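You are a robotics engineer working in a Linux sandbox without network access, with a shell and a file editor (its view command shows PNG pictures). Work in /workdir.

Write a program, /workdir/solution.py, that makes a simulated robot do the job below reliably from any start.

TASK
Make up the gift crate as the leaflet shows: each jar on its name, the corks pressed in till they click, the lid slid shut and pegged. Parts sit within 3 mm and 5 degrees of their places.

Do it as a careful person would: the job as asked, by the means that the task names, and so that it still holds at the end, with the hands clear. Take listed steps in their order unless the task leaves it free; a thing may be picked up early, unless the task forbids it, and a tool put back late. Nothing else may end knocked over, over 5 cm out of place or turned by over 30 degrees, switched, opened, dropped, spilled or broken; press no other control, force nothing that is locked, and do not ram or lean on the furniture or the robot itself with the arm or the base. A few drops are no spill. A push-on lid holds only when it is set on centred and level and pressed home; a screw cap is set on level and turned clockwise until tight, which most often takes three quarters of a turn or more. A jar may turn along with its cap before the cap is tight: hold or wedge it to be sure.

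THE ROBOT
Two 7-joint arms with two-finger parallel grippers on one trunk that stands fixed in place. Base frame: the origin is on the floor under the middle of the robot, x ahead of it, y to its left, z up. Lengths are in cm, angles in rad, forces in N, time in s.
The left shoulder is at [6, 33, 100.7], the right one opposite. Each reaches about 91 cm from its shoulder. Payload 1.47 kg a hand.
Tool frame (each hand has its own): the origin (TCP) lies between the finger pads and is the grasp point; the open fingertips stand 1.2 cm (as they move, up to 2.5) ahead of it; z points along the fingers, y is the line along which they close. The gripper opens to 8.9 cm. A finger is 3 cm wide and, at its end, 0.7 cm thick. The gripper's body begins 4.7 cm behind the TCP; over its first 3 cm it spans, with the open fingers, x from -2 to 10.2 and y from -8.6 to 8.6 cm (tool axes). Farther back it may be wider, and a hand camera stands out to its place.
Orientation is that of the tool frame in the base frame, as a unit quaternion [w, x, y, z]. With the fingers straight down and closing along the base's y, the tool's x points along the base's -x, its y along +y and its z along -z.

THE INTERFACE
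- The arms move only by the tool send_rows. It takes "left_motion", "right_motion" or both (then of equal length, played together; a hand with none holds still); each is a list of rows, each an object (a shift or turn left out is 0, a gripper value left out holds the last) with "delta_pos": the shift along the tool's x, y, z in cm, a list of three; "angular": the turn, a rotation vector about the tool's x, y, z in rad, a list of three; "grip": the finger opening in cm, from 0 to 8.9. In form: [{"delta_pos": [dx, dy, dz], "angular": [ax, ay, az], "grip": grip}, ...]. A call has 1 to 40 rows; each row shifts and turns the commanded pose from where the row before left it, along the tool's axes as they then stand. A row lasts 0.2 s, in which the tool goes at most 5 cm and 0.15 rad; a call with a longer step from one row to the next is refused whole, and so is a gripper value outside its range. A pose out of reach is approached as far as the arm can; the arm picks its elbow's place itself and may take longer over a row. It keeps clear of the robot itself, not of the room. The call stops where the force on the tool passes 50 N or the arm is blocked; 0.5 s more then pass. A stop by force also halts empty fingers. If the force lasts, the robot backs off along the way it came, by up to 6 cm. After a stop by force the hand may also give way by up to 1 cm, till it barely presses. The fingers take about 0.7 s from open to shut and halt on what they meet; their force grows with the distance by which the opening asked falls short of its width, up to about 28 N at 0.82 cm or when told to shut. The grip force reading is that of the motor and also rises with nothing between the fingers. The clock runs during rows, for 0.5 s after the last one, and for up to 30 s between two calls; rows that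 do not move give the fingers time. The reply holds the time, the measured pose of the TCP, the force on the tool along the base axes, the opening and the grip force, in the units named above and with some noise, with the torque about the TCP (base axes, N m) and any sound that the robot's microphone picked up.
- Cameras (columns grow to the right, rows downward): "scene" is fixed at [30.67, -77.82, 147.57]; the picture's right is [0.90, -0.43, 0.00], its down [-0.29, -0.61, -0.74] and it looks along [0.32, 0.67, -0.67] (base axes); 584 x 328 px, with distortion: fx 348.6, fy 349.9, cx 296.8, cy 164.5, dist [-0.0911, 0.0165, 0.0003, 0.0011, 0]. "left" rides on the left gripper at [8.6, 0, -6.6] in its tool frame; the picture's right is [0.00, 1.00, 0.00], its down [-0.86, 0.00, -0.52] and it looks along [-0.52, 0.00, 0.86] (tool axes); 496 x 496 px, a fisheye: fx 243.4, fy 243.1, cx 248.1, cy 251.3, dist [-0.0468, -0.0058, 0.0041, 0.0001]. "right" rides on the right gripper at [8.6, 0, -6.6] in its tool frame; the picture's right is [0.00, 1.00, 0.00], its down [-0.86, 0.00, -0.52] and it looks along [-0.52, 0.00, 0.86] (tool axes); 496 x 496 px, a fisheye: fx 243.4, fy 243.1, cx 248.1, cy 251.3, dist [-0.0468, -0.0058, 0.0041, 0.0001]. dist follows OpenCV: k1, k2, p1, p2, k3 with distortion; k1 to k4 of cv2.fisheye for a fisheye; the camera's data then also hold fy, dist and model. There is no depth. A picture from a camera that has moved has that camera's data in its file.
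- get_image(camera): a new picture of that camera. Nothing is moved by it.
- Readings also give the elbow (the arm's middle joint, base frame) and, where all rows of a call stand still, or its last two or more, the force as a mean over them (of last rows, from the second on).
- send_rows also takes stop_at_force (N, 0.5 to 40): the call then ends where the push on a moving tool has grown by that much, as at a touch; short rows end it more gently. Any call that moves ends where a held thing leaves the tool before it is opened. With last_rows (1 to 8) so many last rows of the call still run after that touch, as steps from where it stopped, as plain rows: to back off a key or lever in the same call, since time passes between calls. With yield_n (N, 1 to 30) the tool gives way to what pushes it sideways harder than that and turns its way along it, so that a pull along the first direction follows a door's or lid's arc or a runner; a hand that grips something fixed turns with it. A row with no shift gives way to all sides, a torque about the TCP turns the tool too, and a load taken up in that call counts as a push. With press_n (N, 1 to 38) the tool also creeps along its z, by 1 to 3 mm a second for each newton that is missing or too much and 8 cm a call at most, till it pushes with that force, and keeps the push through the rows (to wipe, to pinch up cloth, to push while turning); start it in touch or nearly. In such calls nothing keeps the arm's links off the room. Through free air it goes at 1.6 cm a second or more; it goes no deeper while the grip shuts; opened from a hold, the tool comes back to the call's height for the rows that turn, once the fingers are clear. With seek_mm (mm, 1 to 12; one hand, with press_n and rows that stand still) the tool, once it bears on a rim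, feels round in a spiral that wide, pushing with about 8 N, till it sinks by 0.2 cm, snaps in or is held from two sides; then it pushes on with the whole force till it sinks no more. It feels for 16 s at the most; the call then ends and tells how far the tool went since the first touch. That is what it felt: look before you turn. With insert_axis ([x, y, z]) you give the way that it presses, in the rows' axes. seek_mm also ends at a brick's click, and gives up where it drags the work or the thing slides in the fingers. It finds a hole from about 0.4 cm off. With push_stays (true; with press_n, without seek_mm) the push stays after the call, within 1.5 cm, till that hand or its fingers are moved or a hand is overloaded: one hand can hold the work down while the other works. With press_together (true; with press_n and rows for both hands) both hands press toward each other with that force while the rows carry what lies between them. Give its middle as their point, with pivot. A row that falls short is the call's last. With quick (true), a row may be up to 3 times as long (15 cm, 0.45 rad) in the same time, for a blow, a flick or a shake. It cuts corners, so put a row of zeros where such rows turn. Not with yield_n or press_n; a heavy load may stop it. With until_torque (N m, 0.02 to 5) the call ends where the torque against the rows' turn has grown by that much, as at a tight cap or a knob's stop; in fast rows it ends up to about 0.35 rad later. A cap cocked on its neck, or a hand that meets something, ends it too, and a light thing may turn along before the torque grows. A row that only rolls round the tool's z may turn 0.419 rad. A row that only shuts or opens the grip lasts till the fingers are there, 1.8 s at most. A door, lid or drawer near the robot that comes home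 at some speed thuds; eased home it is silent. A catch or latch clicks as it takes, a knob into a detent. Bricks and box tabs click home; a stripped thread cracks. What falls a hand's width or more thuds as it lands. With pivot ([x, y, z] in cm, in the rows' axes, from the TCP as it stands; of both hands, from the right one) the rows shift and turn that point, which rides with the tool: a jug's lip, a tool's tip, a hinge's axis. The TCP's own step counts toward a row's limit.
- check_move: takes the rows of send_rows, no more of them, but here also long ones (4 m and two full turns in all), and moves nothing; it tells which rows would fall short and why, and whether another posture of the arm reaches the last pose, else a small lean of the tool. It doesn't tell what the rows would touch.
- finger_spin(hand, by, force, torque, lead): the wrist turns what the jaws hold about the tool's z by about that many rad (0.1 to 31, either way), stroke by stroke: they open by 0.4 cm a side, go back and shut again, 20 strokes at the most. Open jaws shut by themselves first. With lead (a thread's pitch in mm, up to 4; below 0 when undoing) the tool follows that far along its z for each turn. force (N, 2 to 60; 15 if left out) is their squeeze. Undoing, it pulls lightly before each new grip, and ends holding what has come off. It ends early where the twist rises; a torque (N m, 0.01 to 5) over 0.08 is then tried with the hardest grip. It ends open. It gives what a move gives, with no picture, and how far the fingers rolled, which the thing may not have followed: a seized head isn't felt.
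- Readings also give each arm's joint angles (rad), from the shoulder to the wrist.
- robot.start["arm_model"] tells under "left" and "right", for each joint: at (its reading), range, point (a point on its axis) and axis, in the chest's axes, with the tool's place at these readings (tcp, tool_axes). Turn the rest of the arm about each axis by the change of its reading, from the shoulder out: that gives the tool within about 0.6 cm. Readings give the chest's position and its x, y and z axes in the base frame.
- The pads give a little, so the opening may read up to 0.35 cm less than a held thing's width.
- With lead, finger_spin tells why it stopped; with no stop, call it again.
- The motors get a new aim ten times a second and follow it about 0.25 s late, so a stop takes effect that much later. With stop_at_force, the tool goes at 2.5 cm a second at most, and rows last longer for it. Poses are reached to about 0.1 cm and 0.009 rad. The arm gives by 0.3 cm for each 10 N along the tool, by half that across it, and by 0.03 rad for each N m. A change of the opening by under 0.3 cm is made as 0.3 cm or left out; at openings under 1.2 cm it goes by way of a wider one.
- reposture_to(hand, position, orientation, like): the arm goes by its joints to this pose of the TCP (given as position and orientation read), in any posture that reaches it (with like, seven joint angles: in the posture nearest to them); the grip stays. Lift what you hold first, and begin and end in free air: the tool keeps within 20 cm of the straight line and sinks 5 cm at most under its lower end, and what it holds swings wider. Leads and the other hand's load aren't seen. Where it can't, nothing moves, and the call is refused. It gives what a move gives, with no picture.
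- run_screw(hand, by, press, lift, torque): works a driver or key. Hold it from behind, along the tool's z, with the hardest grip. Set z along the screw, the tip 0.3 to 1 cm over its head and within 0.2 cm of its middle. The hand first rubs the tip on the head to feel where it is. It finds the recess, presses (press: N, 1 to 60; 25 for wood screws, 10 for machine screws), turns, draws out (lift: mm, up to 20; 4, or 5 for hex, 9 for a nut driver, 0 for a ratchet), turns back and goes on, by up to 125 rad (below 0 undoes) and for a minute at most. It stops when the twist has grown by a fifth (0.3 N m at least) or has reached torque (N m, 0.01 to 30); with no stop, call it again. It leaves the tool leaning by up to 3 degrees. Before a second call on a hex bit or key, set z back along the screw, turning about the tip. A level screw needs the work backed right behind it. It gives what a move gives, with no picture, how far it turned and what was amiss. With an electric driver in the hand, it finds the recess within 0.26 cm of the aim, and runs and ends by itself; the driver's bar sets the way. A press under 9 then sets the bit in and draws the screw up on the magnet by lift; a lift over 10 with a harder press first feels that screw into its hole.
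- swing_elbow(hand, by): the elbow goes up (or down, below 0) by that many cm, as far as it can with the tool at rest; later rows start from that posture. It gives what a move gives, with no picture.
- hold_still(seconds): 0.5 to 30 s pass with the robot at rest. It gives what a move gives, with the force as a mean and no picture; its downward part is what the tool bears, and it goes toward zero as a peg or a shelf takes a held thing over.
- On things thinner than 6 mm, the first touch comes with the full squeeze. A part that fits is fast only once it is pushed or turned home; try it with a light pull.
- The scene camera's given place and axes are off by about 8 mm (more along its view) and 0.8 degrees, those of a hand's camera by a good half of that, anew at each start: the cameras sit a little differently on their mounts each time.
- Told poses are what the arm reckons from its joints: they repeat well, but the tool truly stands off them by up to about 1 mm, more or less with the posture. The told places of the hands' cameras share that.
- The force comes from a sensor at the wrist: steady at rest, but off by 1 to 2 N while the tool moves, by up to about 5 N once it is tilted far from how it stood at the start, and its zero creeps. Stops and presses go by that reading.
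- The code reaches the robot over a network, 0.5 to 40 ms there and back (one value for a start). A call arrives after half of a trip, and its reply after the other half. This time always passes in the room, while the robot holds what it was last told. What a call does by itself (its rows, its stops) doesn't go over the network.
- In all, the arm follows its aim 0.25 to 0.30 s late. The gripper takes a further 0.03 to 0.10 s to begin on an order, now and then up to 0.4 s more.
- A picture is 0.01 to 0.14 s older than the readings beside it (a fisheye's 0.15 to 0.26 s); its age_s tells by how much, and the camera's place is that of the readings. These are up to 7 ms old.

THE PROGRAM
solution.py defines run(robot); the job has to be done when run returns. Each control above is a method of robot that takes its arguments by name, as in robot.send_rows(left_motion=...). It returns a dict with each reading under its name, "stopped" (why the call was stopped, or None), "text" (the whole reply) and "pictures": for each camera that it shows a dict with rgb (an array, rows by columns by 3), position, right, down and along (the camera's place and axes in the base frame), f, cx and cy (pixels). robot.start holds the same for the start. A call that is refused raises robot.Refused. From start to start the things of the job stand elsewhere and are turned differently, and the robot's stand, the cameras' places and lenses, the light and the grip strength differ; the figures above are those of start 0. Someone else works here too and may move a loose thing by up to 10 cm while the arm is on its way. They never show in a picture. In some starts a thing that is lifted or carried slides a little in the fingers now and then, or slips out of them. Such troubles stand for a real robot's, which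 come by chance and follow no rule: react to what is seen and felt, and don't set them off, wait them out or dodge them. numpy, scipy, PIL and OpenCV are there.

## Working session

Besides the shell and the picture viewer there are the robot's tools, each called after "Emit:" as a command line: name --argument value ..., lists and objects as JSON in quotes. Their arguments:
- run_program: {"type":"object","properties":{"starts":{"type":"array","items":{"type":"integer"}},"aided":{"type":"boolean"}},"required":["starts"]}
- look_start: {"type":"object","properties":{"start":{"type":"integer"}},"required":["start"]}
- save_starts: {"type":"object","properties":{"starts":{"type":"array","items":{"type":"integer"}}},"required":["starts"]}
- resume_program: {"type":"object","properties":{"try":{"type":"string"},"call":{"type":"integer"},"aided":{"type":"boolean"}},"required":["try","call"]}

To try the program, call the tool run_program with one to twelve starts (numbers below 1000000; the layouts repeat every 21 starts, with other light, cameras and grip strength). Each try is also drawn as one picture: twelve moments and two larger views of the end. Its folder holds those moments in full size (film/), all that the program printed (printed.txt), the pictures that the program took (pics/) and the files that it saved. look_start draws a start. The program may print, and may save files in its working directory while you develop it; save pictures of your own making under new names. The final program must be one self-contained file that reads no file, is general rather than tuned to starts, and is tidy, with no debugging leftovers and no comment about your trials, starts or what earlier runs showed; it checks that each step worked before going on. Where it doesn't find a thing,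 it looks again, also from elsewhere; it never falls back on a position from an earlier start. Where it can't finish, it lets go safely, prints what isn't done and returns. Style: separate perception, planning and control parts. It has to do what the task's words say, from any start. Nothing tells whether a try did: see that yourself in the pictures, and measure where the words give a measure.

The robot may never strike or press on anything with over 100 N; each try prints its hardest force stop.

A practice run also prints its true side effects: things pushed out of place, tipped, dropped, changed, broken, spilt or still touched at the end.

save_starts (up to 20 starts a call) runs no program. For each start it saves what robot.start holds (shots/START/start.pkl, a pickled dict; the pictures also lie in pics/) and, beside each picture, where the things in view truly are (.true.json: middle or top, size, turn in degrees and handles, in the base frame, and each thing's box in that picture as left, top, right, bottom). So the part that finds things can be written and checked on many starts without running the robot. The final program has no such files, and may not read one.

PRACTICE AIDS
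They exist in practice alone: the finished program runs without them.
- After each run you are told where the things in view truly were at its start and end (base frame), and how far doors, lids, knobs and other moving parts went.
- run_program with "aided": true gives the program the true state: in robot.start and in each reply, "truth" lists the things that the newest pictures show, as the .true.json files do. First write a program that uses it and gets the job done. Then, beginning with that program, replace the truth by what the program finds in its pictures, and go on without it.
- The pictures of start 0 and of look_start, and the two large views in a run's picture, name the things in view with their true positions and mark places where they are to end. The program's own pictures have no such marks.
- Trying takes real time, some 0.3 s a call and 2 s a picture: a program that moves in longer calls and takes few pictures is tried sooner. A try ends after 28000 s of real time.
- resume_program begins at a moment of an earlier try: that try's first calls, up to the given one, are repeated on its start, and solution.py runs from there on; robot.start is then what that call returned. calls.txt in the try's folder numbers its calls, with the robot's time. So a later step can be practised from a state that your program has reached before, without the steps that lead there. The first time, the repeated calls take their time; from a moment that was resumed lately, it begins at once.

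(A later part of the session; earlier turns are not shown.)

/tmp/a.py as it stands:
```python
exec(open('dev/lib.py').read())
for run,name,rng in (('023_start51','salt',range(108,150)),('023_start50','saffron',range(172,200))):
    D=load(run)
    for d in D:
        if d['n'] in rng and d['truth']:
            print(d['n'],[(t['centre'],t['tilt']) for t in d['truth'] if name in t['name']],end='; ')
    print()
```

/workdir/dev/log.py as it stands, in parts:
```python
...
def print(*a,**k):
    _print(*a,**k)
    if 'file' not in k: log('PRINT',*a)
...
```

Emit:
run_program --starts '[63,64,65,66,67,68,69,70,71,72,73,74]' --aided true

```text
start 63: the program ran to its end; ended at 1201 s after 588 calls; force stops 0; side effects: none; picture: runs/026_start63/film.png
truly, at the start (base frame, cm): gift crate middle [72.2, -6.0, 77.7], turned -101.0 degrees; long divider middle [53.6, -8.5, 76.2], turned -85.0 degrees; short divider middle [58.5, -25.5, 76.2], turned -6.0 degrees; short divider middle [58.1, -29.8, 76.2], turned -6.0 degrees; short divider middle [57.7, -34.2, 76.2], turned -6.0 degrees; pesto jar middle [78.1, 38.9, 76.6], turned -59.0 degrees; olive jar middle [84.9, 29.3, 76.6], turned -82.0 degrees; pepper jar middle [78.2, 22.2, 76.6], turned -71.0 degrees; honey jar middle [78.7, 13.4, 76.6], turned -77.0 degrees; salt jar middle [71.1, 37.9, 76.1], turned -102.0 degrees; chilli jar middle [68.9, 28.4, 76.1], turned -93.0 degrees; juniper jar middle [69.3, 21.7, 76.1], turned -102.0 degrees; saffron jar middle [66.6, 13.8, 76.1], turned -99.0 degrees; sliding lid middle [76.0, -37.8, 75.0], turned -83.0 degrees; lid peg middle [54.4, -46.2, 76.6], turned -98.0 degrees; lid peg middle [58.3, -46.7, 76.6], turned -98.0 degrees
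truly, at the end (base frame, cm): gift crate middle [69.2, -4.3, 77.7], turned -96.0 degrees; sliding lid middle [69.2, -4.7, 81.4], turned -97.0 degrees; lid peg middle [71.7, -17.9, 81.5], turned -83.0 degrees; lid peg middle [63.7, -17.0, 81.5], turned -83.0 degrees; peg block middle [56.3, -46.4, 75.3], turned -8.0 degrees; divider rack middle [58.1, -29.9, 74.8], turned -6.0 degrees; divider rest middle [53.6, -8.5, 74.8], turned -85.0 degrees
The crate is made up.
VERDICT jars 8 max 0.23 lid,pegs [0.8 0.  7.4] [13.7  3.9  7.5] [13.6 -4.1  7.5]
cpu 64 pics 126 calls 587

start 64: the program ran to its end; ended at 1292 s after 622 calls; force stops 0; side effects: none; picture: runs/026_start64/film.png
truly, at the start (base frame, cm): gift crate middle [71.7, -4.4, 77.7], turned -91.0 degrees; long divider middle [54.5, -3.1, 76.2], turned -85.0 degrees; short divider middle [56.9, -29.3, 76.2], turned 2.0 degrees; short divider middle [57.0, -33.7, 76.2], turned 2.0 degrees; short divider middle [57.2, -38.0, 76.2], turned 2.0 degrees; pesto jar middle [82.6, 34.6, 76.6], turned -65.0 degrees; olive jar middle [85.7, 21.7, 76.6], turned -64.0 degrees; pepper jar middle [78.5, 24.0, 76.6], turned -97.0 degrees; honey jar middle [74.9, 15.7, 76.6], turned -105.0 degrees; salt jar middle [74.0, 33.4, 76.1], turned -101.0 degrees; chilli jar middle [66.7, 28.6, 76.1], turned -97.0 degrees; juniper jar middle [65.9, 21.0, 76.1], turned -94.0 degrees; saffron jar middle [67.3, 14.6, 76.1], turned -106.0 degrees; sliding lid middle [72.8, -37.5, 75.0], turned -92.0 degrees; lid peg middle [55.5, -49.2, 76.6], turned -89.0 degrees; lid peg middle [59.5, -49.2, 76.6], turned -89.0 degrees
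truly, at the end (base frame, cm): gift crate middle [70.0, -4.2, 77.7], turned -91.0 degrees; sliding lid middle [69.9, -4.6, 81.4], turned -91.0 degrees; lid peg middle [73.6, -17.5, 81.4], turned -76.0 degrees; lid peg middle [65.6, -17.2, 81.5], turned -76.0 degrees; peg block middle [57.5, -49.2, 75.3], turned 1.0 degrees; divider rack middle [57.1, -33.8, 74.8], turned 2.0 degrees; divider rest middle [54.5, -3.1, 74.8], turned -84.0 degrees
Trouble with the juniper jar's cork: the cork slipped out of the fingers.
The crate is made up.
VERDICT jars 8 max 0.15 lid,pegs [ 0.8 -0.1  7.4] [13.6  3.8  7.4] [13.5 -4.2  7.5]
cpu 76 pics 133 calls 621

start 65: the program ran to its end; ended at 1454 s after 689 calls; force stops 0; side effects: none; picture: runs/026_start65/film.png
truly, at the start (base frame, cm): gift crate middle [72.5, -3.6, 77.7], turned -93.0 degrees; long divider middle [58.7, -8.4, 76.2], turned -97.0 degrees; short divider middle [56.8, -27.2, 76.2], turned -1.0 degrees; short divider middle [56.8, -31.6, 76.2], turned -1.0 degrees; short divider middle [56.7, -36.0, 76.2], turned -1.0 degrees; pesto jar middle [75.0, 36.5, 76.6], turned -95.0 degrees; olive jar middle [76.2, 29.1, 76.6], turned -81.0 degrees; pepper jar middle [82.5, 23.6, 76.6], turned -93.0 degrees; honey jar middle [74.3, 20.1, 76.6], turned -79.0 degrees; salt jar middle [67.6, 38.8, 76.1], turned -78.0 degrees; chilli jar middle [67.4, 29.4, 76.1], turned -78.0 degrees; juniper jar middle [66.8, 22.9, 76.1], turned -86.0 degrees; saffron jar middle [65.8, 15.5, 76.1], turned -106.0 degrees; sliding lid middle [75.1, -39.4, 75.0], turned -87.0 degrees; lid peg middle [55.5, -47.3, 76.6], turned -106.0 degrees; lid peg middle [59.3, -48.4, 76.6], turned -106.0 degrees
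truly, at the end (base frame, cm): gift crate middle [72.4, -2.2, 77.7], turned -88.0 degrees; sliding lid middle [72.4, -2.6, 81.4], turned -88.0 degrees; lid peg middle [76.8, -15.2, 81.4], turned -88.0 degrees; lid peg middle [68.8, -15.4, 81.5], turned -89.0 degrees; peg block middle [57.4, -47.7, 75.3], turned -17.0 degrees; divider rack middle [56.8, -31.4, 74.8], turned 0.0 degrees; divider rest middle [58.6, -8.3, 74.8], turned -97.0 degrees
Trouble with the chilli jar's cork: the cork slipped out of the fingers.
Trouble with the lid: the lid slipped out of the fingers.
Trouble with the lid: the lid or a neighbour has moved.
The crate is made up.
VERDICT jars 8 max 0.22 lid,pegs [ 0.8 -0.   7.4] [13.5  3.9  7.4] [13.5 -4.1  7.5]
cpu 127 pics 155 calls 688

start 66: the program ran to its end; ended at 1277 s after 615 calls; force stops 0; side effects: none; picture: runs/026_start66/film.png
truly, at the start (base frame, cm): gift crate middle [71.7, -4.9, 77.7], turned -105.0 degrees; long divider middle [54.2, -2.1, 76.2], turned -82.0 degrees; short divider middle [57.6, -27.5, 76.2], turned 3.0 degrees; short divider middle [57.8, -31.9, 76.2], turned 3.0 degrees; short divider middle [58.1, -36.3, 76.2], turned 3.0 degrees; pesto jar middle [83.9, 26.5, 76.6], turned -113.0 degrees; olive jar middle [83.4, 19.2, 76.6], turned -78.0 degrees; pepper jar middle [76.6, 23.5, 76.6], turned -87.0 degrees; honey jar middle [76.5, 16.3, 76.6], turned -83.0 degrees; salt jar middle [76.3, 38.5, 76.1], turned -74.0 degrees; chilli jar middle [67.0, 29.0, 76.1], turned -117.0 degrees; juniper jar middle [69.4, 21.2, 76.1], turned -99.0 degrees; saffron jar middle [66.1, 14.7, 76.1], turned -90.0 degrees; sliding lid middle [77.0, -39.4, 75.0], turned -89.0 degrees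; lid peg middle [54.1, -47.3, 76.6], turned -120.0 degrees; lid peg middle [57.6, -49.3, 76.6], turned -120.0 degrees
truly, at the end (base frame, cm): gift crate middle [69.9, -4.8, 77.7], turned -97.0 degrees; sliding lid middle [69.8, -5.2, 81.4], turned -97.0 degrees; lid peg middle [72.2, -18.4, 81.4], turned -105.0 degrees; lid peg middle [64.3, -17.5, 81.5], turned -105.0 degrees; peg block middle [55.8, -48.3, 75.3], turned -30.0 degrees; divider rack middle [57.9, -32.0, 74.8], turned 3.0 degrees
Trouble with the olive jar: the olive jar or a neighbour has moved.
The crate is made up.
VERDICT jars 8 max 0.17 lid,pegs [ 0.8 -0.1  7.4] [13.6  3.9  7.4] [13.7 -4.   7.5]
cpu 78 pics 136 calls 614

start 67: the program ran to its end; ended at 1259 s after 622 calls; force stops 0; side effects: none; picture: runs/026_start67/film.png
truly, at the start (base frame, cm): gift crate middle [72.3, -4.8, 77.7], turned -91.0 degrees; long divider middle [60.5, -5.9, 76.2], turned -91.0 degrees; short divider middle [58.0, -24.3, 76.2], turned -2.0 degrees; short divider middle [57.9, -28.7, 76.2], turned -2.0 degrees; short divider middle [57.7, -33.1, 76.2], turned -2.0 degrees; pesto jar middle [77.4, 36.2, 76.6], turned -70.0 degrees; olive jar middle [77.7, 28.9, 76.6], turned -84.0 degrees; pepper jar middle [74.8, 22.3, 76.6], turned -76.0 degrees; honey jar middle [80.4, 14.8, 76.6], turned -84.0 degrees; salt jar middle [66.3, 37.9, 76.1], turned -86.0 degrees; chilli jar middle [66.2, 29.1, 76.1], turned -86.0 degrees; juniper jar middle [66.6, 21.4, 76.1], turned -93.0 degrees; saffron jar middle [73.3, 13.6, 76.1], turned -87.0 degrees; sliding lid middle [81.3, -39.0, 75.0], turned -95.0 degrees; lid peg middle [57.5, -48.9, 76.6], turned -80.0 degrees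; lid peg middle [61.4, -48.2, 76.6], turned -80.0 degrees
truly, at the end (base frame, cm): gift crate middle [72.1, -4.7, 77.7], turned -90.0 degrees; sliding lid middle [72.1, -5.1, 81.4], turned -90.0 degrees; lid peg middle [68.0, -17.8, 81.5], turned -66.0 degrees; lid peg middle [76.0, -17.9, 81.5], turned -65.0 degrees; peg block middle [59.4, -48.6, 75.3], turned 10.0 degrees; divider rack middle [57.9, -28.8, 74.8], turned -2.0 degrees; divider rest middle [60.5, -5.9, 74.8], turned -91.0 degrees
The crate is made up.
VERDICT jars 8 max 0.14 lid,pegs [ 0.8 -0.   7.4] [13.5 -4.1  7.5] [13.6  3.9  7.5]
cpu 64 pics 128 calls 621

start 68: the program ran to its end; ended at 1349 s after 639 calls; force stops 0; side effects: none; picture: runs/026_start68/film.png
truly, at the start (base frame, cm): gift crate middle [75.6, -3.9, 77.7], turned -97.0 degrees; long divider middle [60.1, -8.1, 76.2], turned -87.0 degrees; short divider middle [56.9, -25.4, 76.2], turned 4.0 degrees; short divider middle [57.2, -29.8, 76.2], turned 4.0 degrees; short divider middle [57.6, -34.2, 76.2], turned 4.0 degrees; pesto jar middle [86.4, 38.4, 76.6], turned -77.0 degrees; olive jar middle [77.4, 33.0, 76.6], turned -88.0 degrees; pepper jar middle [83.4, 20.0, 76.6], turned -81.0 degrees; honey jar middle [74.2, 19.2, 76.6], turned -101.0 degrees; salt jar middle [76.8, 39.5, 76.1], turned -106.0 degrees; chilli jar middle [66.5, 33.7, 76.1], turned -95.0 degrees; juniper jar middle [67.4, 21.7, 76.1], turned -66.0 degrees; saffron jar middle [66.1, 15.2, 76.1], turned -93.0 degrees; sliding lid middle [72.9, -39.4, 75.0], turned -90.0 degrees; lid peg middle [58.3, -50.4, 76.6], turned -81.0 degrees; lid peg middle [62.2, -49.8, 76.6], turned -81.0 degrees
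truly, at the end (base frame, cm): gift crate middle [72.1, -2.9, 77.7], turned -89.0 degrees; sliding lid middle [72.1, -3.3, 81.4], turned -89.0 degrees; lid peg middle [68.2, -16.2, 81.4], turned -66.0 degrees; lid peg middle [76.2, -16.1, 81.4], turned -66.0 degrees; peg block middle [60.2, -50.1, 75.3], turned 9.0 degrees; divider rack middle [57.2, -30.0, 74.8], turned 2.0 degrees; divider rest middle [60.1, -8.1, 74.8], turned -88.0 degrees
Trouble with short divider 2: the short divider slipped out of the fingers.
Trouble with the juniper jar: the juniper jar slipped out of the fingers.
The crate is made up.
VERDICT jars 8 max 0.16 lid,pegs [ 0.8 -0.   7.4] [13.6 -4.1  7.4] [13.7  3.9  7.4]
cpu 109 pics 142 calls 638

start 69: the program ran to its end; ended at 1199 s after 583 calls; force stops 0; side effects: none; picture: runs/026_start69/film.png
truly, at the start (base frame, cm): gift crate middle [70.8, -3.1, 77.7], turned -90.0 degrees; long divider middle [55.8, -3.3, 76.2], turned -101.0 degrees; short divider middle [58.5, -28.4, 76.2], turned 0.0 degrees; short divider middle [58.5, -32.8, 76.2], turned 0.0 degrees; short divider middle [58.4, -37.2, 76.2], turned 0.0 degrees; pesto jar middle [86.0, 28.1, 76.6], turned -114.0 degrees; olive jar middle [78.7, 32.9, 76.6], turned -116.0 degrees; pepper jar middle [85.7, 18.1, 76.6], turned -81.0 degrees; honey jar middle [74.7, 19.3, 76.6], turned -69.0 degrees; salt jar middle [67.9, 38.2, 76.1], turned -110.0 degrees; chilli jar middle [67.1, 29.2, 76.1], turned -63.0 degrees; juniper jar middle [74.5, 26.1, 76.1], turned -83.0 degrees; saffron jar middle [67.2, 19.8, 76.1], turned -85.0 degrees; sliding lid middle [73.6, -37.1, 75.0], turned -91.0 degrees; lid peg middle [56.1, -49.4, 76.6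], turned -80.0 degrees; lid peg middle [60.0, -48.7, 76.6], turned -80.0 degrees
truly, at the end (base frame, cm): gift crate middle [70.8, -3.1, 77.7], turned -90.0 degrees; sliding lid middle [70.8, -3.5, 81.4], turned -90.0 degrees; lid peg middle [74.9, -16.2, 81.4], turned -64.0 degrees; lid peg middle [66.9, -16.3, 81.5], turned -65.0 degrees; peg block middle [58.0, -49.0, 75.3], turned 10.0 degrees; divider rack middle [58.5, -32.8, 74.8], turned 0.0 degrees; divider rest middle [55.7, -3.3, 74.8], turned -101.0 degrees
The crate is made up.
VERDICT jars 8 max 0.22 lid,pegs [ 0.8 -0.   7.4] [13.5  4.1  7.4] [13.6 -3.9  7.5]
cpu 81 pics 130 calls 582

start 70: the program ran to its end; ended at 1193 s after 592 calls; force stops 0; side effects: none; picture: runs/026_start70/film.png
truly, at the start (base frame, cm): gift crate middle [71.5, -3.6, 77.7], turned -85.0 degrees; long divider middle [55.9, -1.8, 76.2], turned -91.0 degrees; short divider middle [58.0, -28.8, 76.2], turned 1.0 degrees; short divider middle [58.1, -33.2, 76.2], turned 1.0 degrees; short divider middle [58.2, -37.6, 76.2], turned 1.0 degrees; pesto jar middle [75.4, 39.2, 76.6], turned -124.0 degrees; olive jar middle [78.6, 29.4, 76.6], turned -56.0 degrees; pepper jar middle [79.3, 21.2, 76.6], turned -88.0 degrees; honey jar middle [78.5, 15.2, 76.6], turned -98.0 degrees; salt jar middle [66.9, 37.6, 76.1], turned -96.0 degrees; chilli jar middle [71.0, 30.8, 76.1], turned -103.0 degrees; juniper jar middle [70.7, 21.7, 76.1], turned -77.0 degrees; saffron jar middle [70.1, 15.5, 76.1], turned -88.0 degrees; sliding lid middle [75.2, -40.4, 75.0], turned -94.0 degrees; lid peg middle [55.6, -47.0, 76.6], turned -59.0 degrees; lid peg middle [59.0, -45.0, 76.6], turned -59.0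 degrees
truly, at the end (base frame, cm): gift crate middle [71.1, -3.0, 77.7], turned -84.0 degrees; sliding lid middle [71.2, -3.4, 81.4], turned -84.0 degrees; lid peg middle [68.5, -16.5, 81.5], turned -43.0 degrees; lid peg middle [76.5, -15.7, 81.4], turned -45.0 degrees; peg block middle [57.3, -46.0, 75.3], turned 31.0 degrees; divider rack middle [58.1, -33.2, 74.8], turned 1.0 degrees
The crate is made up.
VERDICT jars 8 max 0.15 lid,pegs [0.8 0.1 7.4] [13.6 -4.   7.5] [13.6  4.   7.4]
cpu 70 pics 126 calls 591

start 71: the program ran to its end; ended at 1292 s after 621 calls; force stops 0; side effects: none; picture: runs/026_start71/film.png
truly, at the start (base frame, cm): gift crate middle [72.2, -4.2, 77.7], turned -88.0 degrees; long divider middle [57.1, -9.1, 76.2], turned -67.0 degrees; short divider middle [58.1, -27.1, 76.2], turned -2.0 degrees; short divider middle [57.9, -31.5, 76.2], turned -2.0 degrees; short divider middle [57.7, -35.9, 76.2], turned -2.0 degrees; pesto jar middle [83.6, 35.3, 76.6], turned -98.0 degrees; olive jar middle [74.6, 33.8, 76.6], turned -97.0 degrees; pepper jar middle [77.9, 26.2, 76.6], turned -77.0 degrees; honey jar middle [74.6, 17.8, 76.6], turned -63.0 degrees; salt jar middle [67.2, 40.8, 76.1], turned -112.0 degrees; chilli jar middle [67.0, 30.6, 76.1], turned -108.0 degrees; juniper jar middle [67.4, 22.0, 76.1], turned -91.0 degrees; saffron jar middle [66.3, 14.7, 76.1], turned -109.0 degrees; sliding lid middle [74.1, -38.1, 75.0], turned -90.0 degrees; lid peg middle [57.2, -48.8, 76.6], turned -68.0 degrees; lid peg middle [60.9, -47.3, 76.6], turned -68.0 degrees
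truly, at the end (base frame, cm): gift crate middle [71.8, -2.9, 77.7], turned -89.0 degrees; sliding lid middle [71.8, -3.3, 81.4], turned -89.0 degrees; lid peg middle [68.1, -16.2, 81.4], turned -52.0 degrees; lid peg middle [76.1, -16.0, 81.4], turned -53.0 degrees; peg block middle [59.0, -48.1, 75.3], turned 21.0 degrees; divider rack middle [57.9, -31.5, 74.8], turned -3.0 degrees; divider rest middle [57.1, -9.1, 74.8], turned -67.0 degrees
Trouble with calibrating the left camera: the crate moved between the views.
Trouble with the saffron jar: the saffron jar slipped out of the fingers.
The crate is made up.
VERDICT jars 8 max 0.27 lid,pegs [ 0.8 -0.   7.4] [13.6 -3.9  7.4] [13.6  4.1  7.4]
cpu 96 pics 140 calls 620

start 72: the program ran to its end; ended at 1331 s after 633 calls; force stops 0; side effects: none; picture: runs/026_start72/film.png
truly, at the start (base frame, cm): gift crate middle [70.4, -4.8, 77.7], turned -87.0 degrees; long divider middle [57.7, -2.9, 76.2], turned -88.0 degrees; short divider middle [57.7, -28.3, 76.2], turned 3.0 degrees; short divider middle [57.9, -32.7, 76.2], turned 3.0 degrees; short divider middle [58.1, -37.1, 76.2], turned 3.0 degrees; pesto jar middle [76.9, 40.9, 76.6], turned -105.0 degrees; olive jar middle [82.0, 28.9, 76.6], turned -123.0 degrees; pepper jar middle [75.1, 23.7, 76.6], turned -99.0 degrees; honey jar middle [77.8, 16.4, 76.6], turned -63.0 degrees; salt jar middle [69.6, 37.1, 76.1], turned -99.0 degrees; chilli jar middle [70.2, 30.1, 76.1], turned -88.0 degrees; juniper jar middle [65.9, 22.9, 76.1], turned -74.0 degrees; saffron jar middle [70.5, 14.3, 76.1], turned -97.0 degrees; sliding lid middle [77.0, -38.3, 75.0], turned -90.0 degrees; lid peg middle [53.4, -43.8, 76.6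], turned -92.0 degrees; lid peg middle [57.4, -43.9, 76.6], turned -92.0 degrees
truly, at the end (base frame, cm): gift crate middle [70.6, -4.8, 77.7], turned -87.0 degrees; sliding lid middle [70.6, -5.2, 81.4], turned -87.0 degrees; lid peg middle [75.3, -17.7, 81.5], turned -137.0 degrees; lid peg middle [67.4, -18.2, 81.5], turned -81.0 degrees; peg block middle [55.3, -43.9, 75.3], turned -2.0 degrees; divider rack middle [57.9, -32.6, 74.8], turned 3.0 degrees; divider rest middle [57.7, -2.9, 74.8], turned -88.0 degrees
Trouble with short divider 2: the short divider slipped out of the fingers.
Trouble with peg 1: the peg slipped out of the fingers.
The crate is made up.
VERDICT jars 8 max 0.18 lid,pegs [ 0.8 -0.   7.4] [13.5  4.   7.5] [13.6 -3.9  7.5]
cpu 91 pics 137 calls 632

start 73: the program ran to its end; ended at 1186 s after 585 calls; force stops 0; side effects: none; picture: runs/026_start73/film.png
truly, at the start (base frame, cm): gift crate middle [72.0, -4.6, 77.7], turned -93.0 degrees; long divider middle [54.4, -8.2, 76.2], turned -98.0 degrees; short divider middle [57.0, -27.6, 76.2], turned 4.0 degrees; short divider middle [57.3, -32.0, 76.2], turned 4.0 degrees; short divider middle [57.6, -36.4, 76.2], turned 4.0 degrees; pesto jar middle [83.4, 34.5, 76.6], turned -68.0 degrees; olive jar middle [82.5, 20.8, 76.6], turned -70.0 degrees; pepper jar middle [75.4, 26.7, 76.6], turned -86.0 degrees; honey jar middle [88.0, 12.6, 76.6], turned -124.0 degrees; salt jar middle [70.3, 38.3, 76.1], turned -119.0 degrees; chilli jar middle [68.7, 28.8, 76.1], turned -74.0 degrees; juniper jar middle [65.9, 21.8, 76.1], turned -70.0 degrees; saffron jar middle [72.7, 19.4, 76.1], turned -107.0 degrees; sliding lid middle [77.1, -37.0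, 75.0], turned -89.0 degrees; lid peg middle [57.6, -43.9, 76.6], turned -79.0 degrees; lid peg middle [61.5, -43.1, 76.6], turned -79.0 degrees
truly, at the end (base frame, cm): gift crate middle [70.1, -4.4, 77.7], turned -93.0 degrees; sliding lid middle [70.0, -4.8, 81.4], turned -94.0 degrees; lid peg middle [65.2, -17.3, 81.5], turned -68.0 degrees; lid peg middle [73.2, -17.8, 81.4], turned -67.0 degrees; peg block middle [59.6, -43.5, 75.3], turned 11.0 degrees; divider rack middle [57.3, -32.0, 74.8], turned 4.0 degrees; divider rest middle [54.4, -8.2, 74.8], turned -98.0 degrees
The crate is made up.
VERDICT jars 8 max 0.22 lid,pegs [ 0.8 -0.1  7.4] [13.5 -4.2  7.5] [13.6  3.8  7.4]
cpu 63 pics 126 calls 584

start 74: the program ran to its end; ended at 1247 s after 597 calls; force stops 0; side effects: none; picture: runs/026_start74/film.png
truly, at the start (base frame, cm): gift crate middle [69.1, -4.4, 77.7], turned -87.0 degrees; long divider middle [56.1, -1.2, 76.2], turned -86.0 degrees; short divider middle [58.3, -26.7, 76.2], turned -6.0 degrees; short divider middle [57.8, -31.0, 76.2], turned -6.0 degrees; short divider middle [57.3, -35.4, 76.2], turned -6.0 degrees; pesto jar middle [88.0, 38.1, 76.6], turned -77.0 degrees; olive jar middle [81.8, 31.0, 76.6], turned -72.0 degrees; pepper jar middle [84.7, 23.6, 76.6], turned -118.0 degrees; honey jar middle [76.4, 15.6, 76.6], turned -73.0 degrees; salt jar middle [74.7, 40.9, 76.1], turned -104.0 degrees; chilli jar middle [68.2, 32.8, 76.1], turned -91.0 degrees; juniper jar middle [72.1, 24.5, 76.1], turned -91.0 degrees; saffron jar middle [68.2, 16.2, 76.1], turned -114.0 degrees; sliding lid middle [75.8, -37.0, 75.0], turned -96.0 degrees; lid peg middle [57.7, -43.0, 76.6],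 turned -109.0 degrees; lid peg middle [61.5, -44.3, 76.6], turned -109.0 degrees
truly, at the end (base frame, cm): gift crate middle [69.2, -4.3, 77.7], turned -87.0 degrees; sliding lid middle [69.2, -4.7, 81.4], turned -87.0 degrees; lid peg middle [65.9, -17.7, 81.4], turned -91.0 degrees; lid peg middle [73.8, -17.3, 81.5], turned -97.0 degrees; peg block middle [59.6, -43.7, 75.3], turned -19.0 degrees; divider rack middle [57.8, -31.0, 74.8], turned -6.0 degrees
Trouble with the chilli jar: the chilli jar slipped out of the fingers.
The crate is made up.
VERDICT jars 8 max 0.16 lid,pegs [ 0.8 -0.   7.4] [13.6 -4.   7.4] [13.6  3.9  7.5]
cpu 87 pics 134 calls 596
```

```bash
cd /workdir
ls runs/026_start71/film; python3 -c "
from PIL import Image
print(Image.open('runs/026_start71/film.png').size)"
```

```text
00_0s.png
01_37s.png
02_93s.png
03_139s.png
04_200s.png
05_318s.png
06_442s.png
07_685s.png
08_803s.png
09_940s.png
10_1158s.png
11_1292s.png
(1280, 1000)
```

View /workdir/runs/026_start71/film.png

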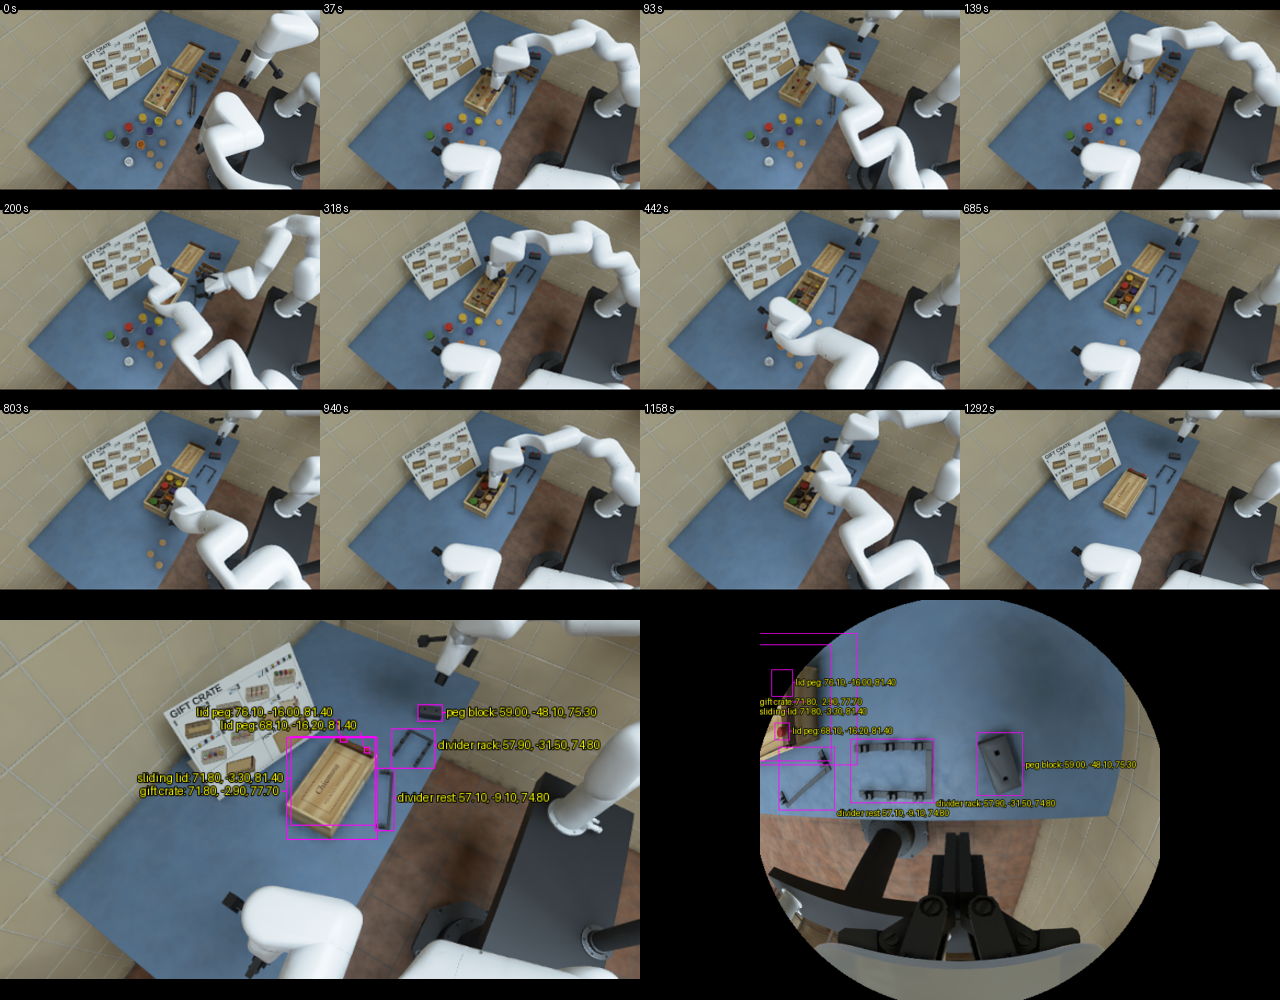

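```bash
cd /workdir; ls; wc -l src/*.py; cat dev/b.sh
```

```text
__pycache__
cases
dev
pics
runs
shots
solution.py
src
src_v1
src_v2
start0
v
    15 src/00_head.py
   228 src/10_geometry.py
   278 src/20_kit.py
   359 src/30_perception.py
   192 src/33_fallen.py
   125 src/35_scene.py
   381 src/40_planning.py
   118 src/45_rescue.py
   197 src/50_control.py
   135 src/55_survey.py
   428 src/60_job.py
  2456 total
#!/bin/bash
cd /workdir; cat src/*.py $(for a in "$@"; do echo dev/$a.py; done) > solution.py; python3 -m py_compile solution.py
```

```bash
cd /workdir; ls runs | tail -20; grep -h TRUTH runs/026_start63/log.txt | cut -c1-400 | tail -12; cat dev/s2.sh
```

```text
023_start50
023_start51
023_start52
023_start53
023_start54
023_start55
024_start51
025_start51
026_start63
026_start64
026_start65
026_start66
026_start67
026_start68
026_start69
026_start70
026_start71
026_start72
026_start73
026_start74
TRUTH [{'name': 'gift crate', 'centre': [69.2, -4.3, 77.7], 'yaw': -96.0, 'tilt': 0, 'foot_top_z': [74.0, 81.5]}, {'name': 'long divider', 'centre': [69.3, -3.9, 76.4], 'yaw': -97.0, 'tilt': 0, 'foot_top_z': [74.6, 78.2]}, {'name': 'short divider', 'centre': [69.2, -3.9, 76.4], 'yaw': -6.0, 'tilt': 0, 'foot_top_z': [74.6, 78.2]}, {'name': 'short divider', 'centre': [69.9, 2.4, 76.4], 'yaw': -7.0, 
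#!/bin/bash
# per step with trouble: one line of outcomes.  dev/s2.sh run [ALL]
python3 - "$@" <<'P'
import re,sys,glob
for f in sorted(glob.glob(f'/workdir/runs/{sys.argv[1]}*/log.txt')):
    print('==',f.split('/')[-2]); cur=None; ev=[]
    def flush():
        if ev and (len(sys.argv)>2 or any(e[0] in '!G' for e in ev) or len([e for e in ev if e[0]=='F'])>1 or any(e[0] in 'LS' for e in ev)):
            out=[]
            for e in ev:
                if out and out[-1][0]==e: out[-1][1]+=1
                else: out.append([e,1])
            print(' ',cur[1],'#'+cur[2],'|',' '.join(e+(f' x{n}' if n>1 else '') for e,n in out)[:700])
        elif ev: ok.append(cur[1].replace('the ','').split()[0]+':'+''.join(e if e[0] in 'FH' else '' for e in ev))
    ok=[]; n=0
    for l in open(f):
        if l[0]=='#': n=int(l[1:].split()[0])
        m=re.match(r'STEP (\d+) (.*) after call (\d+)',l)
        if m and (not cur or m[1]!=cur[0]): flush(); cur=m.groups(); ev=[]
        if l.startswith('DROP'): ev.append('D')
        elif l.startswith('FOUND'):
            m=re.search(r'pic (\d+) .*crate \[(.*?)\] tilt (\d+)',l); c=[round(float(x)) for x in m[2].split()]; ev.append(f'F{m[1]}({c[0]},{c[1]},{c[2]},t{m[3]})')
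        elif 'PRINT Trouble' in l:
            t=l.split(': ',1)[1].strip('.\n')
            if not('slipped' in t and ev and ev[-1]=='D'): ev.append('!'+re.sub(r'\b(the|of|on|to|their|a) ','',t)[:48]+(f'#{n}' if 'nowhere' not in t and 'not seen' not in t else '')+';')
        elif l.startswith(('GAVEUP','ERROR')): ev.append('G'+l[:6])
        elif 'plan_handover' in l and 'None' not in l: ev.append('H')
        elif 'plan_layout' in l and 'None' not in l: ev.append('L')
        elif 'plan_shove' in l: ev.append('S')
    flush(); print('  ok:',' '.join(ok))
P
```

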